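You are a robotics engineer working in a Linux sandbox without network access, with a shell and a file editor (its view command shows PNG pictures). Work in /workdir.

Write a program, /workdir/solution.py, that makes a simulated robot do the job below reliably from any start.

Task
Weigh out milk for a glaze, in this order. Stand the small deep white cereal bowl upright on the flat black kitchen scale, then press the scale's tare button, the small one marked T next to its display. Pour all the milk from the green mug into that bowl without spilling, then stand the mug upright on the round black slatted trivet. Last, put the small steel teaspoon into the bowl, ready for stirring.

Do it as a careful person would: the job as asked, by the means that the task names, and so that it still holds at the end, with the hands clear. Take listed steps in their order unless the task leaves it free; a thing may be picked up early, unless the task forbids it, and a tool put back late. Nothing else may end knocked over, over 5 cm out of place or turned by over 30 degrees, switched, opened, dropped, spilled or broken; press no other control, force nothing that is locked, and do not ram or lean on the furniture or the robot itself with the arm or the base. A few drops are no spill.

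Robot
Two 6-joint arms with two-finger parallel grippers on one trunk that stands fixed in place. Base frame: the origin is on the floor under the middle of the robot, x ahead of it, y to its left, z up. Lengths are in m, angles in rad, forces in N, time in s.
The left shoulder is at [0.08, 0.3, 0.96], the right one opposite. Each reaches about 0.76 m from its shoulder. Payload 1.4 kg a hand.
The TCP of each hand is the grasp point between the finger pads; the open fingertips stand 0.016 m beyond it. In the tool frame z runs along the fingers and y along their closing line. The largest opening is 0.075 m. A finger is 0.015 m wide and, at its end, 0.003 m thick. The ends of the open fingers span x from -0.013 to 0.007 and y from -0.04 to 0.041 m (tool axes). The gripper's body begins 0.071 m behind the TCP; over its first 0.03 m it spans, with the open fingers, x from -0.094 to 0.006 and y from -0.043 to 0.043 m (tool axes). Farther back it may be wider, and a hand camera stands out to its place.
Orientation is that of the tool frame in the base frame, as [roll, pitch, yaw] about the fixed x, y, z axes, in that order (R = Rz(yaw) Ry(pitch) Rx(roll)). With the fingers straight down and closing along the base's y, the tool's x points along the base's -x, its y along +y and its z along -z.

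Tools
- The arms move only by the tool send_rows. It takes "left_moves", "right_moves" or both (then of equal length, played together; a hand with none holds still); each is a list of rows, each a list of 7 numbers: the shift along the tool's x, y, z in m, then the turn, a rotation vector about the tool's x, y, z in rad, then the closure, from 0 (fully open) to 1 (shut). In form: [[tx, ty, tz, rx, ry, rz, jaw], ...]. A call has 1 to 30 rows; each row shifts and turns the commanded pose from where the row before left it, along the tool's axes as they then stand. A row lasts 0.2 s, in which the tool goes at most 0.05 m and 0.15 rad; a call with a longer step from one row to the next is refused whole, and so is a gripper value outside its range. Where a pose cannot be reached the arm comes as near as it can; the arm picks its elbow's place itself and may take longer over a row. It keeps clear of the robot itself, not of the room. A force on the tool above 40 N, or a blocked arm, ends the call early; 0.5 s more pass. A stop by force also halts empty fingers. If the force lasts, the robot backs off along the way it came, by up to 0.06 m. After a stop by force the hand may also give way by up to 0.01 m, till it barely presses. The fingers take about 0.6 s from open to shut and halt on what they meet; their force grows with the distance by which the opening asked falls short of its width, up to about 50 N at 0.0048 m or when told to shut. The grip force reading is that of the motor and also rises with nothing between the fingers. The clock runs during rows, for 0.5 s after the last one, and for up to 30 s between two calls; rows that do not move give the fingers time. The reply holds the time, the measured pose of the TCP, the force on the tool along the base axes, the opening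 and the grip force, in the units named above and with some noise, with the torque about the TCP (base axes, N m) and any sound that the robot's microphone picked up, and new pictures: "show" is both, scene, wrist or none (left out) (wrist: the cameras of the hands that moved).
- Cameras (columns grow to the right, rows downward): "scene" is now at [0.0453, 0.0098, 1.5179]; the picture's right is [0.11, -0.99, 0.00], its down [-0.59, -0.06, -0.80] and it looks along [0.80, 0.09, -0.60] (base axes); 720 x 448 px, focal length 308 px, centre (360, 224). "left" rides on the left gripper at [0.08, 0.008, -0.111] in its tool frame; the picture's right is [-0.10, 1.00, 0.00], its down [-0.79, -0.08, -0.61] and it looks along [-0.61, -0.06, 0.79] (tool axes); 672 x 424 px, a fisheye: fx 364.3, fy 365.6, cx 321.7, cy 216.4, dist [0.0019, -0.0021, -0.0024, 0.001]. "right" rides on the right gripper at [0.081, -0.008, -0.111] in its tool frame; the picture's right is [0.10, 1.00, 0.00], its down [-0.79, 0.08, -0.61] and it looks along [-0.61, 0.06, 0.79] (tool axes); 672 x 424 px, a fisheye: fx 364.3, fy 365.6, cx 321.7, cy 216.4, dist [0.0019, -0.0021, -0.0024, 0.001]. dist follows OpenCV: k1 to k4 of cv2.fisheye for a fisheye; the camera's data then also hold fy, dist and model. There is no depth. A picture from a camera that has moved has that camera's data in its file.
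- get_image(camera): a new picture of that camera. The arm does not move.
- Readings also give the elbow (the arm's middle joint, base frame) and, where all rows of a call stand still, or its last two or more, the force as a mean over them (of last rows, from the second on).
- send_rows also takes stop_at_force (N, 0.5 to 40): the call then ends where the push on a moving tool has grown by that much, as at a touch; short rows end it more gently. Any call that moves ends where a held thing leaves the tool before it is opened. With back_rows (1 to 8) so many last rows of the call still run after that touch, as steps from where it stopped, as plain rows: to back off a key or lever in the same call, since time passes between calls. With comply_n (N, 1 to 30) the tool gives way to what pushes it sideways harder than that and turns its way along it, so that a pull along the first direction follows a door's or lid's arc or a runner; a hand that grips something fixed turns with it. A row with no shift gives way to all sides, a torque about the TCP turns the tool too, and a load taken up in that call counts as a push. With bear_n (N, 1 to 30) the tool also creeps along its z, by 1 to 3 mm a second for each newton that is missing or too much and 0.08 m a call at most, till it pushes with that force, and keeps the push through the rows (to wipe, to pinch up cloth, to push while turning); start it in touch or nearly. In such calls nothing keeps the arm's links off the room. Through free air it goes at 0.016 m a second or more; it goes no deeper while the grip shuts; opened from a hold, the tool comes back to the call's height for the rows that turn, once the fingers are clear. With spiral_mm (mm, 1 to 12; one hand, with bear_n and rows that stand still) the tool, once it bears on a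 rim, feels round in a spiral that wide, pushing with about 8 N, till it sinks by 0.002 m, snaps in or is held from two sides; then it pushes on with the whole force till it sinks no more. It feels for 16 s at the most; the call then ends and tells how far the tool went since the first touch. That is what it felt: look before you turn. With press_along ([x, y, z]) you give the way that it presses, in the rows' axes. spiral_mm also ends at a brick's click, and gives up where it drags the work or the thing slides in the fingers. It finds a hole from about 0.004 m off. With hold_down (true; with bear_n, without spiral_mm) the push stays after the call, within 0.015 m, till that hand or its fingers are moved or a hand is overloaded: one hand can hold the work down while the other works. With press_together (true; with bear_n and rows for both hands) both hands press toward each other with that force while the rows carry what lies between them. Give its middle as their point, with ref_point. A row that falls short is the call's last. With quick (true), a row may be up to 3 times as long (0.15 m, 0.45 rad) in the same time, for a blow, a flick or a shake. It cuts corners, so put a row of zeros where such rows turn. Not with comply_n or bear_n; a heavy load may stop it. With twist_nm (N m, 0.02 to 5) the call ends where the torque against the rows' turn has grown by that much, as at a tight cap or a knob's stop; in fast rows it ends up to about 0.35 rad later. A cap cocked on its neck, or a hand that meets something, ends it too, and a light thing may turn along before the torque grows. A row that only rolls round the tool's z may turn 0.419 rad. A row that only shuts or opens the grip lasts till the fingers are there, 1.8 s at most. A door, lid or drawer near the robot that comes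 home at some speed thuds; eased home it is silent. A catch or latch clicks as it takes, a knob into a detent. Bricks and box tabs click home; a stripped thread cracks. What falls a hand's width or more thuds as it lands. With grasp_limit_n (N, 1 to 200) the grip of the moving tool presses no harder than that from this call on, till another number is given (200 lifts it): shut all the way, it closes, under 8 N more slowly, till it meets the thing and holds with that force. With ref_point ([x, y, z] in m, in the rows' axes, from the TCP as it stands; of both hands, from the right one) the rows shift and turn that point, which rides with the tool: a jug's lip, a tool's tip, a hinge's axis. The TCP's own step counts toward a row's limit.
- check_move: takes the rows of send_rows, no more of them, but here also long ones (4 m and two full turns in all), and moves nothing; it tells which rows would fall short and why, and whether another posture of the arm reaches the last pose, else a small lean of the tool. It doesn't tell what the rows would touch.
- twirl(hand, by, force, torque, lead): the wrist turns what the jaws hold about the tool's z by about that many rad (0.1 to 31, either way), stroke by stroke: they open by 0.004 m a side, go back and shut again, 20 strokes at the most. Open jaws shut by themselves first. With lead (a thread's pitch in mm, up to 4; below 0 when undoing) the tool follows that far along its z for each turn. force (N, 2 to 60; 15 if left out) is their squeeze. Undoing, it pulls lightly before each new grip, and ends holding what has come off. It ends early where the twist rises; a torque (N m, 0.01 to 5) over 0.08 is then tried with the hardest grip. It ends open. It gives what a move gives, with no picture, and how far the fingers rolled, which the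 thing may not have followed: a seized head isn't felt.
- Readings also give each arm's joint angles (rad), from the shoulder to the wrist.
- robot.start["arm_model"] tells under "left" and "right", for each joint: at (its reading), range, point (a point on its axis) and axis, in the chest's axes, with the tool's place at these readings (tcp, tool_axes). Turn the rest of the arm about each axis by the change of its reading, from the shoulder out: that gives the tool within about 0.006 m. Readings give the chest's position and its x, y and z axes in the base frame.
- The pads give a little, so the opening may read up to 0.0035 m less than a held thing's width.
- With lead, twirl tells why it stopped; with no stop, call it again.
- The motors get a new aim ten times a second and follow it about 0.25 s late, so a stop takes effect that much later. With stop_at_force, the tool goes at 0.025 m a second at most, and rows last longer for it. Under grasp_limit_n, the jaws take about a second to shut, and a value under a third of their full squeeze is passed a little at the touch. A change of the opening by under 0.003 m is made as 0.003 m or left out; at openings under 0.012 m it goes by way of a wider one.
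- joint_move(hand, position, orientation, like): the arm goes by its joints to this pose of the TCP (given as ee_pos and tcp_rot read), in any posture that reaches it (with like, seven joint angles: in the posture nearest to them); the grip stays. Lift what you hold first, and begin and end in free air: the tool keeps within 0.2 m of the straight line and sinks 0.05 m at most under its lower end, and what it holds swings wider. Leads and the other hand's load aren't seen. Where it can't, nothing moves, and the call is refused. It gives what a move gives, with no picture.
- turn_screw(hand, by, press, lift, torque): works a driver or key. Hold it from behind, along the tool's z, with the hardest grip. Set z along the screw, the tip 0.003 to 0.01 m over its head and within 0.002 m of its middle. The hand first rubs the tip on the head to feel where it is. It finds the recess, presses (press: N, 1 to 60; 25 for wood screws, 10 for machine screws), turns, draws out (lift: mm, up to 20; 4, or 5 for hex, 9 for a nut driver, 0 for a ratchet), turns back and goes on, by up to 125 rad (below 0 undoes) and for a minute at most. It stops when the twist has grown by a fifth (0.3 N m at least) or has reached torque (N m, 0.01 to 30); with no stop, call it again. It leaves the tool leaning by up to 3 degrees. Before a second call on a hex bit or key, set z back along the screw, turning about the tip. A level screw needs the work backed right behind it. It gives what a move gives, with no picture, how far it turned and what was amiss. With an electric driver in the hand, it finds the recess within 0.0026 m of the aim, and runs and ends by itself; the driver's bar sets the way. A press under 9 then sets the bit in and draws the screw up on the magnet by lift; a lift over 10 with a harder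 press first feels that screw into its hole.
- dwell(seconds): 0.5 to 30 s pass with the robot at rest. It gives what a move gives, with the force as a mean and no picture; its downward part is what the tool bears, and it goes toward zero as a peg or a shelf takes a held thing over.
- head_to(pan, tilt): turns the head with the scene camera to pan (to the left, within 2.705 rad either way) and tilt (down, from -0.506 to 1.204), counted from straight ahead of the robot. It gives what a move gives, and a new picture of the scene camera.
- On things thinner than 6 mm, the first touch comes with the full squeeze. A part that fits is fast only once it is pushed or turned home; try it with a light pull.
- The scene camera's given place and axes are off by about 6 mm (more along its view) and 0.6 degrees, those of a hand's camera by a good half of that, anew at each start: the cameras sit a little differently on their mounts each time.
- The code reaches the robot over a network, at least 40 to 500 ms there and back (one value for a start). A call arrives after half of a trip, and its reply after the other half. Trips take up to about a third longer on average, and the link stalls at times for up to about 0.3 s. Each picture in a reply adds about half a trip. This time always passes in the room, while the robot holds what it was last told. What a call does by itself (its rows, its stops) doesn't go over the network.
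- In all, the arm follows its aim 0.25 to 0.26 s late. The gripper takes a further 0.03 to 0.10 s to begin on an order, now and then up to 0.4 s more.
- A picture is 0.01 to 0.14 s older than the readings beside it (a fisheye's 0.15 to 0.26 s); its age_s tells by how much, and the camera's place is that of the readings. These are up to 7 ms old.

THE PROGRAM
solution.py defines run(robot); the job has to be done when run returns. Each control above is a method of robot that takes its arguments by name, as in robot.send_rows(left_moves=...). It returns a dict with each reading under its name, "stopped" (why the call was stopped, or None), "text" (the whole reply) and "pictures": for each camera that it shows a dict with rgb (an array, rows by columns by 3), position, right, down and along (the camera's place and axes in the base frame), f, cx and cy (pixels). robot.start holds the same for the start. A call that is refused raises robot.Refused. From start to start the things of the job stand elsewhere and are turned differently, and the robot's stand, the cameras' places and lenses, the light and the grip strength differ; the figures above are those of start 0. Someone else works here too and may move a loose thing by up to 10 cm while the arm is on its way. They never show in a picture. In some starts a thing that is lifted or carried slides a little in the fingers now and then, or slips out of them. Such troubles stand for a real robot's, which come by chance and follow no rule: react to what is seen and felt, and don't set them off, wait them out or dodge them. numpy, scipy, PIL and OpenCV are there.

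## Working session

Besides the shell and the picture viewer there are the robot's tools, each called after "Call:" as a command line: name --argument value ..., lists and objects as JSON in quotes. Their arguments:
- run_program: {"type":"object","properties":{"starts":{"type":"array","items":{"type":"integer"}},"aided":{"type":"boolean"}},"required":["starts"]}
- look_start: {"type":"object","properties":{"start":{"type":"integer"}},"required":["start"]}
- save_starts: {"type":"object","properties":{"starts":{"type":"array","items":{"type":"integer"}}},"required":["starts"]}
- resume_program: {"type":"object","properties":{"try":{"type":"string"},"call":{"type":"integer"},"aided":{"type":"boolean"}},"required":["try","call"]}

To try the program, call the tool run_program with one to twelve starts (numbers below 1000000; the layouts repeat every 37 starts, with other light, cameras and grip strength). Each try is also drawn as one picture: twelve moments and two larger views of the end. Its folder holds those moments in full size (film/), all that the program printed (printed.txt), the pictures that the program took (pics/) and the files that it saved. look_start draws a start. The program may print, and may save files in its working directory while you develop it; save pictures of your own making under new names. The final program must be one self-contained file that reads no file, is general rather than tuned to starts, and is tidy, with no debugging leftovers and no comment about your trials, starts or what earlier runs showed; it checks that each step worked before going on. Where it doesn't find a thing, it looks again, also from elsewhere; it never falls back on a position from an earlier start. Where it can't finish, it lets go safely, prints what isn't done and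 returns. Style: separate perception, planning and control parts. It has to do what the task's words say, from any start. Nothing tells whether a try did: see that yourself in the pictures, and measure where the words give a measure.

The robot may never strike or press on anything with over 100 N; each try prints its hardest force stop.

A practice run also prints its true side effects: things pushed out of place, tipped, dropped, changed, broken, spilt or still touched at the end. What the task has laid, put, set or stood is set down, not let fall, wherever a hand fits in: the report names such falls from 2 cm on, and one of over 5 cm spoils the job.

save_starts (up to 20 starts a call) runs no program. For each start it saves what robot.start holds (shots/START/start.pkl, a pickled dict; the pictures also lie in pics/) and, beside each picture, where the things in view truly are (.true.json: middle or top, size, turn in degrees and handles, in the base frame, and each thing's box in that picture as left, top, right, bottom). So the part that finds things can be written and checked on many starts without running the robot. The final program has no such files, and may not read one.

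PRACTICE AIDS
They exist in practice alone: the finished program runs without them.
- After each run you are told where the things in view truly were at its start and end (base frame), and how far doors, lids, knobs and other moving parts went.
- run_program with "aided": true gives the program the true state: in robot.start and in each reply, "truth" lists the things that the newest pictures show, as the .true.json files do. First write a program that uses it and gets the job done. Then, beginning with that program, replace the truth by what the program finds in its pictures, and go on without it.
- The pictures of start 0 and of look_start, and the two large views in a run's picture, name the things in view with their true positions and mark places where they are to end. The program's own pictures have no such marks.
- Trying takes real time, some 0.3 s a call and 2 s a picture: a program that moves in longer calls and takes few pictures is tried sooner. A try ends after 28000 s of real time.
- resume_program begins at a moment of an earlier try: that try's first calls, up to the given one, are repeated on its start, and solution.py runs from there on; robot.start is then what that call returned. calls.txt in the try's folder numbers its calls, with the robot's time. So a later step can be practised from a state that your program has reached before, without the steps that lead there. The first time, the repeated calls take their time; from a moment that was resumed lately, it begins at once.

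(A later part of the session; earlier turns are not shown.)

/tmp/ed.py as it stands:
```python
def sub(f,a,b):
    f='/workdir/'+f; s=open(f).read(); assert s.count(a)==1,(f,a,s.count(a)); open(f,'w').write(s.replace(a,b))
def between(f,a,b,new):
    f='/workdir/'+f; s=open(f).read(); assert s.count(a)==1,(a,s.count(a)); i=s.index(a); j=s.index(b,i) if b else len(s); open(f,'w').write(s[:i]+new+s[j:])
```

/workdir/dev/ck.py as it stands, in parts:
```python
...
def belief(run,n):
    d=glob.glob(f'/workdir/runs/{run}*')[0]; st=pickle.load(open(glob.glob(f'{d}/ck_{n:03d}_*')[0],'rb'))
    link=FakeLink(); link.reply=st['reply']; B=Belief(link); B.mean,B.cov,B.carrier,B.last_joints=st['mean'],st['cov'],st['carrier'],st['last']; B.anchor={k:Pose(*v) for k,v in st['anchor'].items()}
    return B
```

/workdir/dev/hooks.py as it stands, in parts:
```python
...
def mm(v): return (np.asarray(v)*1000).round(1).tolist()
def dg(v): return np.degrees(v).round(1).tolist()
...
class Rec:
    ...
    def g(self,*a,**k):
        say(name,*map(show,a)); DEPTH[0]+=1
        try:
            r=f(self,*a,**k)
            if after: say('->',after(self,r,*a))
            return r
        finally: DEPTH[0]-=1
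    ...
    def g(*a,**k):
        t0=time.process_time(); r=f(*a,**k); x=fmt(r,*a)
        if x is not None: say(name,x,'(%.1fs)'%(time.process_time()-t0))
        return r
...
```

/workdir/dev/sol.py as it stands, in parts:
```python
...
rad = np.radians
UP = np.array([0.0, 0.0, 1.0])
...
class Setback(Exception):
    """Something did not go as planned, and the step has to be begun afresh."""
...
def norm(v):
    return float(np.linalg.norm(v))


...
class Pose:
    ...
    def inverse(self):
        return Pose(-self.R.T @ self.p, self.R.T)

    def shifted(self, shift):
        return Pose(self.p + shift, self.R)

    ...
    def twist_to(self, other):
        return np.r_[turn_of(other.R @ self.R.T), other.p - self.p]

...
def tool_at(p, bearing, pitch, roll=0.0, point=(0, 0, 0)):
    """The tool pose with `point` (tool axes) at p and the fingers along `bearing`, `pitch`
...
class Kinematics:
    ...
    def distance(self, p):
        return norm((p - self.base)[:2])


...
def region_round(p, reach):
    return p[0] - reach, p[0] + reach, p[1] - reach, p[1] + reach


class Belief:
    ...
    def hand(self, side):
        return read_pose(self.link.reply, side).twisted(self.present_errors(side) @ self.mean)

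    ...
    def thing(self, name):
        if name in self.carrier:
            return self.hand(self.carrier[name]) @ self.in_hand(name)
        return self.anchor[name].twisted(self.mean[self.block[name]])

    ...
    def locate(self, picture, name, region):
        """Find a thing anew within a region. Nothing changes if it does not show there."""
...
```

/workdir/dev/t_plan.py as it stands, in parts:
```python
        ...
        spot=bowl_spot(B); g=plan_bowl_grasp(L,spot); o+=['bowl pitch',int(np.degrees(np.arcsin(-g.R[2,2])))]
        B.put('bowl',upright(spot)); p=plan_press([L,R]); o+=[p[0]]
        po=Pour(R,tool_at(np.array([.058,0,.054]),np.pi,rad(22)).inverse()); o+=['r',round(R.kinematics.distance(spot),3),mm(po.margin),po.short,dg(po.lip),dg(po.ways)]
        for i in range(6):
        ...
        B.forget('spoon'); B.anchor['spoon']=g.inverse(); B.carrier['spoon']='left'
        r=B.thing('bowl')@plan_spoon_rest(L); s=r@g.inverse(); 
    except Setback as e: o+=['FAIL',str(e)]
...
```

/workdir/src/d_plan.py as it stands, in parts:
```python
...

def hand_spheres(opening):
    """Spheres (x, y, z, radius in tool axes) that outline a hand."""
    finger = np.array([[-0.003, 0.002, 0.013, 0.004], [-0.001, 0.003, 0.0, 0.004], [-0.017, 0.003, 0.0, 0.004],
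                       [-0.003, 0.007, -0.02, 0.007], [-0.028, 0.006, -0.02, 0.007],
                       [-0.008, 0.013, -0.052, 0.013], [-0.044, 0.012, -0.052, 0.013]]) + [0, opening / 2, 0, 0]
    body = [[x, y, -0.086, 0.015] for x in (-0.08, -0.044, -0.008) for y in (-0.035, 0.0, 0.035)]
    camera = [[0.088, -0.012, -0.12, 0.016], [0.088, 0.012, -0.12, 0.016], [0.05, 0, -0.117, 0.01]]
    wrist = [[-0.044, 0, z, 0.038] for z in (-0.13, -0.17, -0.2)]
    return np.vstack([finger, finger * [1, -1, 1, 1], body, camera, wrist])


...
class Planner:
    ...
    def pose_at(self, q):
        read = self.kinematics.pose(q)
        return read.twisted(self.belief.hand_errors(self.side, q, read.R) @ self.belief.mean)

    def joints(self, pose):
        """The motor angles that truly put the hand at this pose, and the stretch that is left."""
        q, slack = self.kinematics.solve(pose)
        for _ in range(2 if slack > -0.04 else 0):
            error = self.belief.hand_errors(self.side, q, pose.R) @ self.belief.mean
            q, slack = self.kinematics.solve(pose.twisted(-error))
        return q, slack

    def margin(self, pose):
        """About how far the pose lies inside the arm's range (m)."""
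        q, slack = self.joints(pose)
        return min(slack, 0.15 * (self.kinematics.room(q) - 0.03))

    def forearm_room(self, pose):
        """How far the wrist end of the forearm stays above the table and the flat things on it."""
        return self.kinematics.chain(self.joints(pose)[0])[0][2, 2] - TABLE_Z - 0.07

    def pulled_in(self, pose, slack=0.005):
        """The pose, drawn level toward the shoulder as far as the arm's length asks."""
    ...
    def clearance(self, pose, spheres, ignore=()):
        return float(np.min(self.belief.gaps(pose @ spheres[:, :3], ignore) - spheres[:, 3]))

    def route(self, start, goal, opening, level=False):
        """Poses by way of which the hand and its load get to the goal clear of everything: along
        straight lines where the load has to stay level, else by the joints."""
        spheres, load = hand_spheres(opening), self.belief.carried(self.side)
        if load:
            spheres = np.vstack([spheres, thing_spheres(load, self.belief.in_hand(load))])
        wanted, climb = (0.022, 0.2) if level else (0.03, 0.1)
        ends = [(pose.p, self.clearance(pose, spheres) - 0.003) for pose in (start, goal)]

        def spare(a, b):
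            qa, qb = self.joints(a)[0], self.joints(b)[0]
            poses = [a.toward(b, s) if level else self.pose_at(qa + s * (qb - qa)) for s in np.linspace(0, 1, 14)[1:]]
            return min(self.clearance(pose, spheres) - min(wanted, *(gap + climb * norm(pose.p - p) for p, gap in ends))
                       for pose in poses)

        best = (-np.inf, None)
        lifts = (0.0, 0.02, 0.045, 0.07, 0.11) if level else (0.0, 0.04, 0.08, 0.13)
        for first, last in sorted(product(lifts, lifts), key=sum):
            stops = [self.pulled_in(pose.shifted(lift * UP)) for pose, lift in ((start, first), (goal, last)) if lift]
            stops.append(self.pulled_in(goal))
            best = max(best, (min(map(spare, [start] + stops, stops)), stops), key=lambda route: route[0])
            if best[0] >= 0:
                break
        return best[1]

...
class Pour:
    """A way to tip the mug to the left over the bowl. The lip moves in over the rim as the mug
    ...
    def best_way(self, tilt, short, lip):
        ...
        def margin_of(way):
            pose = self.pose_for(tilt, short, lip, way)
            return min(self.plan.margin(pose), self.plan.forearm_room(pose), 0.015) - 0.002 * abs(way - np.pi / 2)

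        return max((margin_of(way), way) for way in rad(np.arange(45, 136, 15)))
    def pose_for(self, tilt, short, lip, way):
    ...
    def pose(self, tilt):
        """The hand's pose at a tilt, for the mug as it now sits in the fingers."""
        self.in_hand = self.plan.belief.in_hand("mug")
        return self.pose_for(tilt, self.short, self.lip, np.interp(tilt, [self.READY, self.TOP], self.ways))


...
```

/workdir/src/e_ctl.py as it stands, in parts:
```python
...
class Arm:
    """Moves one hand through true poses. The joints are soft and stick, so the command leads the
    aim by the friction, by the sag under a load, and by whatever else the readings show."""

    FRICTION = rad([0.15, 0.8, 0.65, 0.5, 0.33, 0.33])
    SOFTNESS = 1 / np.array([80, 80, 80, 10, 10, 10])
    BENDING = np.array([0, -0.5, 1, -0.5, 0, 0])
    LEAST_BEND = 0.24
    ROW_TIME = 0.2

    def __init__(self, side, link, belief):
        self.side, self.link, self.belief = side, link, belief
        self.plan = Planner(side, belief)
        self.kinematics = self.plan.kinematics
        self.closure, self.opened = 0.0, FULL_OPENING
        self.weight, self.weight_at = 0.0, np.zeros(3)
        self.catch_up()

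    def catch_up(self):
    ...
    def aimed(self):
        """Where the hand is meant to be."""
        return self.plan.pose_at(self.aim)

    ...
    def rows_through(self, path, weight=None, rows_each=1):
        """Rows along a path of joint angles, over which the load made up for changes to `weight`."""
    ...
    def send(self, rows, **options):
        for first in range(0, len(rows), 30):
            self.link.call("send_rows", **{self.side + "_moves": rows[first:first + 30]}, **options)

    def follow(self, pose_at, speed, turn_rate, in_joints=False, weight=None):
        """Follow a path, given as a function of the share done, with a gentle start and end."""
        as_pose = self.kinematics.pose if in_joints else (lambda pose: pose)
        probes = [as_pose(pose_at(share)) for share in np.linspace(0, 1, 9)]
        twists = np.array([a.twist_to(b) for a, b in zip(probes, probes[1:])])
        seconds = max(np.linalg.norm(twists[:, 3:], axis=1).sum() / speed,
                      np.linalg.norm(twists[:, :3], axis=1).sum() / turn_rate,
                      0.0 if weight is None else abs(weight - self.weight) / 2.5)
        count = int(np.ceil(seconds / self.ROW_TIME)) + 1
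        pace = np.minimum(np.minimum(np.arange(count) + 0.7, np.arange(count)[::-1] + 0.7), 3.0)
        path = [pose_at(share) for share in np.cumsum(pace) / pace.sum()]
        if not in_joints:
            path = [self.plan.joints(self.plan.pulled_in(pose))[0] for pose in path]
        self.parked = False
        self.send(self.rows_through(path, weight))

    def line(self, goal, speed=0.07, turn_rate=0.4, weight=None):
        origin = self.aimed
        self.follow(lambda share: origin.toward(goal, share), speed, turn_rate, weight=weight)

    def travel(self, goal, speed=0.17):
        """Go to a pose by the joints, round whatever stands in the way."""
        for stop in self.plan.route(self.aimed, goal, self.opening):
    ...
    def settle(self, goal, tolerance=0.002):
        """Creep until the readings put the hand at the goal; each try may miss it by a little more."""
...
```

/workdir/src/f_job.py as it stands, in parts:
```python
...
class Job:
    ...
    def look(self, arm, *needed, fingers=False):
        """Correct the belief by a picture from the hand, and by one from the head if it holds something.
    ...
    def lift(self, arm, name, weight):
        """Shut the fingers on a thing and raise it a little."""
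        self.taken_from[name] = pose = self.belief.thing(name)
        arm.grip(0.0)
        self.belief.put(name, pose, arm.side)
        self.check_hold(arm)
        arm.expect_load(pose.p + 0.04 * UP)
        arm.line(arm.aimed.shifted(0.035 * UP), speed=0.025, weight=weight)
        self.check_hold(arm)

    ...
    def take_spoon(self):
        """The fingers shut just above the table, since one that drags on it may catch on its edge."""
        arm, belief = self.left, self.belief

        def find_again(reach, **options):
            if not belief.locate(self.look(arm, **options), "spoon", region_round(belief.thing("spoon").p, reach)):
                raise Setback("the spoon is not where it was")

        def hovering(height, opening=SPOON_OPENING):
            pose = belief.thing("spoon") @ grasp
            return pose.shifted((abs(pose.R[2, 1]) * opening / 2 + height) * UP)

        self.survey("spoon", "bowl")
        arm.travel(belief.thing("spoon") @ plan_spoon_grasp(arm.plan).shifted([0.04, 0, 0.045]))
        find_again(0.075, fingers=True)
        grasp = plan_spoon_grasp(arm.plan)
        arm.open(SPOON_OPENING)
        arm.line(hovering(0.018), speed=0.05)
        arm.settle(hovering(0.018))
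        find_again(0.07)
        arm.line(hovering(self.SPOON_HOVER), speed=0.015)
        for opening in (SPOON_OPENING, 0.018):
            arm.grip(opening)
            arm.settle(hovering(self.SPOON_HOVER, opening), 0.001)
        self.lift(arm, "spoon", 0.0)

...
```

View /tmp/m.png

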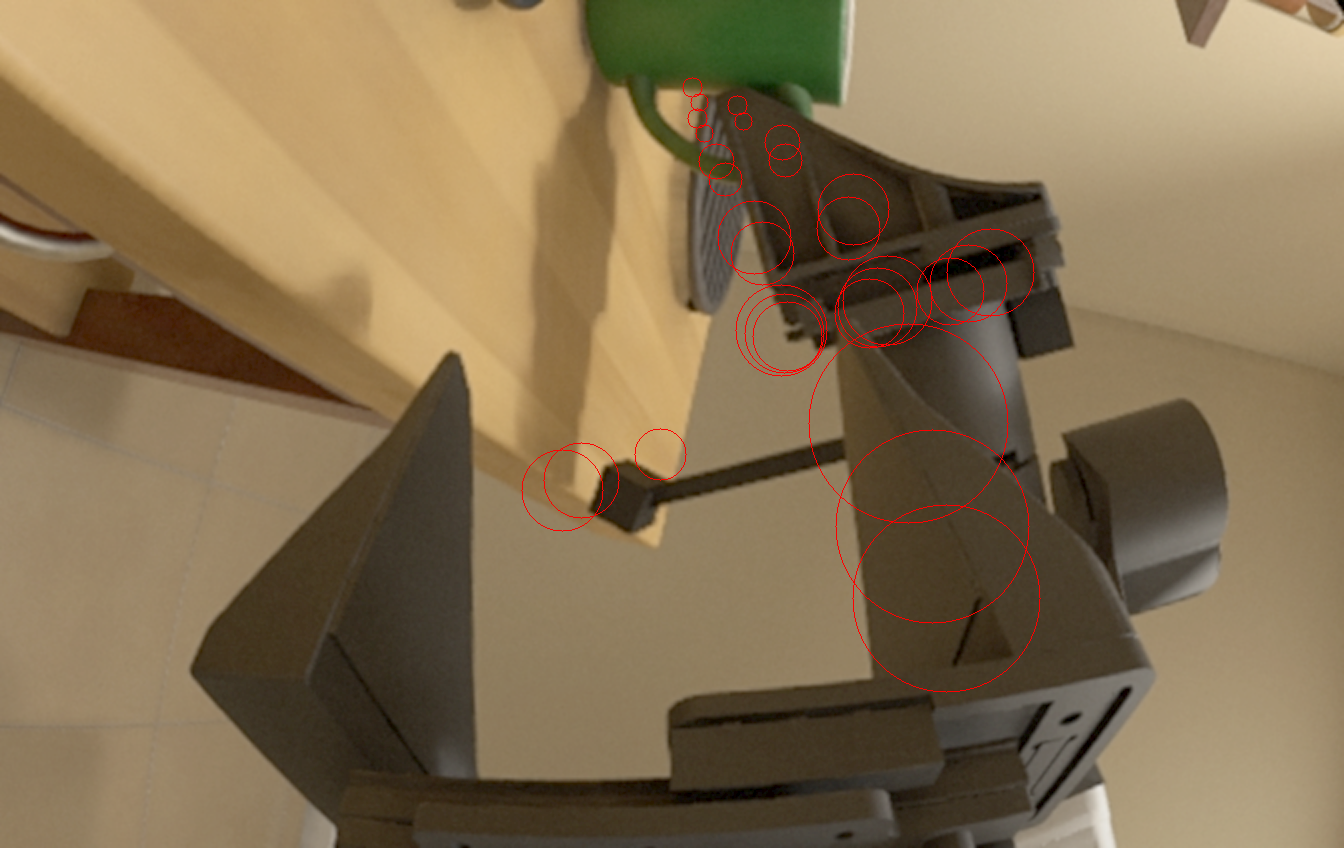

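```bash
cd /workdir/dev && grep -h -A4 "tip in spoon" ../runs/033*/trace.txt | grep -v "stops so" | cut -c1-120; python - <<'P'
from ed import *
sub('src/d_plan.py','''                       [-0.003, 0.007, -0.02, 0.007], [-0.028, 0.006, -0.02, 0.007],
                       [-0.008, 0.013, -0.052, 0.013], [-0.044, 0.012, -0.052, 0.013]]) + [0, opening / 2, 0, 0]
''','''                       [-0.003, 0.007, -0.02, 0.007], [-0.028, 0.006, -0.02, 0.007], [-0.046, 0.008, -0.034, 0.008],
                       [-0.008, 0.013, -0.052, 0.013], [-0.036, 0.012, -0.052, 0.013], [-0.062, 0.012, -0.052, 0.013],
                       [-0.083, 0.012, -0.058, 0.013]]) + [0, opening / 2, 0, 0]
''')
sub('src/f_job.py','''        arm.settle(hovering(0.018))
        find_again(0.07)
''','''        arm.settle(hovering(0.018))
''')
sub('src/f_job.py','''        def find_again(reach, **options):
            if not belief.locate(self.look(arm, **options), "spoon", region_round(belief.thing("spoon").p, reach)):
                raise Setback("the spoon is not where it was")

''','')
sub('src/f_job.py','''        find_again(0.075, fingers=True)
''','''        if not belief.locate(self.look(arm, fingers=True), "spoon", region_round(belief.thing("spoon").p, 0.075)):
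            raise Setback("the spoon is not where it was")
''')
# keep a loaded arm off full stretch
sub('src/d_plan.py','''            stops = [self.pulled_in(pose.shifted(lift * UP)) for pose, lift in ((start, first), (goal, last)) if lift]
            stops.append(self.pulled_in(goal))
''','''            stops = [pose.shifted(lift * UP) for pose, lift in ((start, first), (goal, last)) if lift]
            stops = [self.pulled_in(pose, slack) for pose in stops + [goal]]
''')
sub('src/d_plan.py','''        wanted, climb = (0.022, 0.2) if level else (0.03, 0.1)
''','''        wanted, climb, slack = (0.025, 0.2, LOADED_SLACK) if level else (0.03, 0.1, 0.005)
''')
sub('src/d_plan.py','''def hand_spheres(opening):''','''# Near full stretch a loaded arm swings and jerks, so it keeps this much of its length in hand.
LOADED_SLACK = 0.02


def hand_spheres(opening):''')
sub('src/d_plan.py','''            return min(self.plan.margin(pose), self.plan.forearm_room(pose), 0.015) - 0.002 * abs(way - np.pi / 2)
''','''            rooms = self.plan.margin(pose), self.plan.joints(pose)[1] - LOADED_SLACK + 0.005, self.plan.forearm_room(pose)
            return min(*rooms, 0.015) - 0.002 * abs(way - np.pi / 2)
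''')
sub('src/d_plan.py','''        return self.pose_for(tilt, self.short, self.lip, np.interp(tilt, [self.READY, self.TOP], self.ways))
''','''        short = self.short + np.interp(tilt, [0.0, self.READY], [0.035, 0.0])
        return self.pose_for(tilt, short, self.lip, np.interp(tilt, [self.READY, self.TOP], self.ways))
''')
sub('src/f_job.py','''        arm.line(arm.aimed.shifted(0.035 * UP), speed=0.025, weight=weight)
''','''        raised = arm.plan.pulled_in(arm.aimed.shifted(0.035 * UP), LOADED_SLACK if weight else 0.005)
        arm.line(raised, speed=0.025, weight=weight)
''')
between('src/e_ctl.py','''    def follow(self''','''    def line(self''','''    def follow(self, pose_at, speed, turn_rate, in_joints=False, weight=None):
        """Follow a path, given as a function of the share done, with a gentle start and end. A heavy load
        comes to rest from above: after a rise it hangs so far under the command that it passes for blocked."""
        weight = self.weight if weight is None else weight
        as_pose = self.kinematics.pose if in_joints else (lambda pose: pose)
        probes = [as_pose(pose_at(share)) for share in np.linspace(0, 1, 9)]
        twists = np.array([a.twist_to(b) for a, b in zip(probes, probes[1:])])
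        seconds = max(np.linalg.norm(twists[:, 3:], axis=1).sum() / speed,
                      np.linalg.norm(twists[:, :3], axis=1).sum() / turn_rate, abs(weight - self.weight) / 2.5)
        count = int(np.ceil(seconds / self.ROW_TIME)) + 1
        pace = np.minimum(np.minimum(np.arange(count) + 0.7, np.arange(count)[::-1] + 0.7), 3.0)
        shares = np.cumsum(pace) / pace.sum()
        path, landing = [pose_at(share) for share in shares], []
        if weight > self.HEAVY and path[-1].p[2] > probes[-3].p[2] - 0.002:
            landing = [path[-1].shifted(share * self.LANDING * UP) for share in (0.85, 0.55, 0.25, 0.0)]
            path = [pose.shifted(share * self.LANDING * UP) for pose, share in zip(path, shares)]
        if not in_joints:
            path, landing = ([self.plan.joints(self.plan.pulled_in(pose))[0] for pose in part] for part in (path, landing))
        self.parked = False
        self.send(self.rows_through(path, weight) + self.rows_through(landing))

''')
sub('src/e_ctl.py','''    ROW_TIME = 0.2
''','''    ROW_TIME = 0.2
    HEAVY, LANDING = 2.5, 0.008
''')
sub('dev/t_plan.py',"po=Pour(R,tool_at(np.array([.058,0,.054]),np.pi,rad(22)).inverse()); o+=['r',round(R.kinematics.distance(spot),3),mm(po.margin),po.short,dg(po.lip),dg(po.ways)]","pos=[Pour(R,tool_at(np.array([.058,0,.052]),np.pi,rad(a)).inverse()) for a in (10,27,35)]; o+=['r',round(R.kinematics.distance(spot),3),*[f'{mm(po.margin):.0f}/{po.short*1e3:.0f}/{dg(po.lip):.0f}' for po in pos]]")
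sub('dev/t_plan.py',"o+=[p[0]]","o+=[p[0],int(1e3*[L,R][p[0]=='right'].clearance(B.thing('scale')@p[1],hand_spheres(0),['scale','table']))]")
sub('dev/t_plan.py',"s=r@g.inverse(); ","s=r@g.inverse(); o+=['slope',dg(np.arcsin(-s.R[2,0]))]")
P
bash mk.sh; export OMP_NUM_THREADS=1; (python t_plan.py $(seq 0 18) > /tmp/a.txt &  python t_plan.py $(seq 19 36) > /tmp/b.txt; wait); cat /tmp/a.txt /tmp/b.txt
```

```text
[179   374]   tip in spoon frame [-10.0, -0.1, 3.9] force [-7.0, 6.0, -0.5] 0
[181   379]   lag left [8.0, -8.8, -6.3] [0.2, 0.6, -0.4, -2.5, -0.8, -1.1] lead [0.3, 1.0, -0.7, 0.3, -0.9, -0.9]
[181   379]   true (86, 0.898)
[181   379]   -> opening 1.8 weight 0.0
[181   379] plan_spoon_rest pitch 36.0 slope 43.2 (1.1s)
--
[173   362]   tip in spoon frame [-10.6, -0.7, 3.8] force [6.1, -7.6, 1.0] 0
[174   364]   grip 0.0 -> 6.7
[175   367]   lag left [9.0, -5.6, 5.0] [-0.1, 0.7, -2.5, -1.3, 0.2, -0.1] lead [-0.2, -0.7, -1.8, -1.4, 0.8, -0.5]
[175   367]   true (20, 0.911)
[175   367]   -> opening 6.5 weight 0.0
--
[160   282]   tip in spoon frame [-8.9, 3.9, 3.6] force [-2.4, 0.1, 3.9] 0
[162   286]   lag left [11.0, -6.8, -3.8] [-0.0, 0.9, -1.5, -2.4, -0.7, -0.2] lead [-0.1, 1.0, -1.0, -2.8, -0.9, -0.3]
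[162   286]   true (94, 0.901)
[162   286]   -> opening 2.0 weight 0.0
[162   286] plan_spoon_rest pitch 30.0 slope 38.8 (0.7s)
0 bowl pitch 43 left 20 r 0.757 12/0/-80 12/20/-90 -3/30/-90 T(28/5,-100,74) HANDLE 0 27 sp 15.8 slope 48.3 6s
1 bowl pitch 37 left 25 r 0.74 12/0/-80 14/0/-80 11/30/-90 T(28/5,-120,35) HANDLE 0 35 sp 11.9 slope 47.2 3s
2 bowl pitch 37 left 42 r 0.719 14/0/-110 13/0/-90 12/0/-80 T(15/0,-40,100) T(28/5,-70,25) HANDLE 0 35 sp 15.8 slope 44.8 7s
3 bowl pitch 55 left 40 r 0.654 14/0/-110 13/0/-90 13/0/-90 T(28/5,-40,25) HANDLE 0 35 sp 0.0 slope 46.3 5s
4 bowl pitch 37 left 42 r 0.717 14/0/-110 13/0/-90 14/0/-80 T(22/5,-60,50) HANDLE 0 35 sp 0.0 slope 47.6 4s
5 bowl pitch 49 left 30 r 0.74 12/0/-80 14/0/-80 11/30/-90 HANDLE 0 24 sp 0.0 slope 44.2 3s
6 bowl pitch 49 left 16 r 0.757 12/0/-80 11/20/-90 -4/30/-90 T(28/5,-50,49) HANDLE 0 30 sp 15.8 slope 47.6 5s
7 bowl pitch 55 left 21 r 0.74 12/0/-80 14/0/-80 11/30/-90 HANDLE 0 27 sp -15.8 slope 47.6 4s
8 bowl pitch 43 left 29 r 0.74 12/0/-80 14/0/-80 11/30/-90 T(28/5,-20,111) T(28/5,-100,35) HANDLE 0 35 sp 8.0 slope 48.3 6s
9 bowl pitch 49 left 24 r 0.74 12/0/-80 14/0/-80 11/30/-90 HANDLE 0 27 sp 8.0 slope 43.9 3s
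10 bowl pitch 55 left 43 r 0.71 14/0/-110 13/0/-90 14/0/-80 HANDLE 0 35 sp 8.0 slope 46.3 3s
11 bowl pitch 55 left 17 r 0.763 12/0/-80 13/30/-90 -9/30/-90 T(17/5,80,111) HANDLE 0 27 sp -8.0 slope 43.9 4s
12 bowl pitch 37 left 34 r 0.697 14/0/-110 13/0/-90 13/0/-90 T(28/5,120,100) HANDLE 0 27 sp 0.0 slope 48.3 4s
13 bowl pitch 43 left 27 r 0.722 14/0/-110 13/0/-90 9/0/-80 T(28/5,-120,0) HANDLE 0 27 sp 8.0 slope 48.3 3s
14 bowl pitch 55 left 25 r 0.74 12/0/-80 14/0/-80 11/30/-90 T(28/5,60,55) T(28/5,90,0) HANDLE 0 27 sp 4.0 slope 44.0 7s
15 bowl pitch 49 left 26 r 0.74 12/0/-80 14/0/-80 11/30/-90 T(28/5,-90,158) HANDLE 0 35 sp 4.0 slope 44.0 6s
16 bowl pitch 43 left 26 r 0.74 12/0/-80 14/0/-80 11/30/-90 T(17/5,-100,167) HANDLE 0 35 sp 0.0 slope 48.3 6s
17 bowl pitch 55 left 17 r 0.769 12/0/-80 11/30/-90 -11/20/-70 T(22/5,-100,0) HANDLE 0 27 sp -15.8 slope 46.3 5s
18 bowl pitch 43 left 20 r 0.746 12/0/-80 12/0/-80 7/30/-90 T(22/5,60,49) T(28/5,70,35) HANDLE 0 27 sp 11.9 slope 43.8 9s
19 bowl pitch 49 left 25 r 0.74 12/0/-80 14/0/-80 11/30/-90 T(13/-13,50,158) HANDLE 0 24 sp 0.0 slope 47.6 5s
20 bowl pitch 55 left 16 r 0.744 12/0/-80 13/0/-80 8/30/-90 HANDLE 0 27 sp 0.0 slope 47.6 3s
21 bowl pitch 49 left 19 r 0.753 12/0/-80 13/20/-90 -0/30/-90 T(28/5,-30,75) T(28/5,-100,55) HANDLE 0 27 sp 8.0 slope 43.9 6s
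22 bowl pitch 55 left 41 r 0.681 14/0/-110 13/0/-90 13/0/-90 T(22/5,-120,90) HANDLE 0 27 sp 11.9 slope 43.8 4s
23 bowl pitch 49 left 29 r 0.74 12/0/-80 14/0/-80 11/30/-90 T(28/5,-100,111) HANDLE 0 35 sp 15.8 slope 43.9 4s
24 bowl pitch 37 left 38 r 0.705 14/0/-110 13/0/-90 13/0/-90 HANDLE 0 27 sp 0.0 slope 47.6 3s
25 bowl pitch 49 left 24 r 0.74 12/0/-80 14/0/-80 11/30/-90 T(28/5,60,0) HANDLE 0 27 sp 0.0 slope 47.6 4s
26 bowl pitch 55 left 43 r 0.719 14/0/-110 13/0/-90 12/0/-80 T(17/5,-60,74) HANDLE 0 35 sp 4.0 slope 44.4 4s
27 bowl pitch 55 left 44 r 0.74 12/0/-80 14/0/-80 11/30/-90 HANDLE 0 27 sp 4.0 slope 44.0 3s
28 bowl pitch 37 left 18 r 0.74 12/0/-80 14/0/-80 11/30/-90 HANDLE 0 27 sp 15.8 slope 45.0 3s
29 bowl pitch 49 left 18 r 0.754 12/0/-80 13/20/-90 -1/30/-90 HANDLE 0 27 sp 15.8 slope 47.6 4s
30 bowl pitch 43 left 17 r 0.771 12/0/-80 9/30/-90 -13/20/-70 T(15/0,-30,50) HANDLE 0 27 sp 0.0 slope 44.2 6s
31 bowl pitch 63 left 43 r 0.705 14/0/-110 13/0/-90 13/0/-90 T(28/5,-50,0) HANDLE 0 35 sp 4.0 slope 44.0 3s
32 bowl pitch 43 left 13 r 0.76 12/0/-80 8/20/-90 -7/30/-90 HANDLE 0 35 sp 0.0 slope 48.3 4s
33 bowl pitch 43 left 23 r 0.74 12/0/-80 14/0/-80 11/30/-90 T(22/5,-110,35) HANDLE 0 35 sp 11.9 slope 44.0 4s
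34 bowl pitch 43 left 26 r 0.74 12/0/-80 14/0/-80 11/30/-90 T(15/0,50,90) T(28/5,80,111) HANDLE 0 27 sp 11.9 slope 44.0 5s
35 bowl pitch 49 left 22 r 0.75 12/0/-80 8/0/-80 3/30/-90 HANDLE 0 27 sp 0.0 slope 47.6 4s
36 bowl pitch 26 right 23 r 0.719 14/0/-110 13/0/-90 11/0/-80 T(15/0,40,167) T(28/5,100,24) HANDLE 0 27 sp -11.9 slope 48.8 4s
```

```bash
cd /workdir; ls; ls dev; wc -l src/*.py; cat dev/build.sh dev/mk.sh
```

```text
__pycache__
ck
dev
pics
runs
shots
solution.py
src
start0
__pycache__
ba.py
build.sh
calib.py
calls.py
ck.py
ed.py
errm.py
exp.py
fing.py
h.py
harn.py
hold.py
hooks.py
kin.py
lay.py
mk.sh
mont.py
ortho.py
p_block.py
p_strength.py
p_wall.py
pics.py
pourtest.py
pr.sh
showcmd.py
sol.py
sol_old.py
solution_018.py
solution_028.py
spoonshape.py
src_018
src_028
src_old
t_block.py
t_block2.py
t_cam.py
t_disp.py
t_fing.py
t_hand.py
t_in.py
t_j.py
t_j2.py
t_lag.py
t_plan.py
t_pour.py
t_rest.py
t_rim.py
t_scene.py
t_slide.py
t_sp0.py
t_sp2.py
t_sp3.py
t_sp4.py
t_spoon.py
t_view.py
tab.py
vis.py
x.py
  264 src/a_base.py
  496 src/b_see.py
  100 src/c_find.py
  407 src/d_plan.py
  186 src/e_ctl.py
  415 src/f_job.py
 1868 total
#!/bin/bash
# usage: build.sh ['python config line']
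cd /workdir; bash dev/mk.sh; python - "$1" <<'P'
import sys
open('solution.py','w').write(open('dev/sol.py').read()+open('dev/hooks.py').read().replace('#CONFIG',sys.argv[1]))
P
python -m py_compile solution.py && python -m pyflakes dev/sol.py 2>/dev/null; true
#!/bin/bash
cd /workdir; cat src/[a-z]_*.py > dev/sol.py
```

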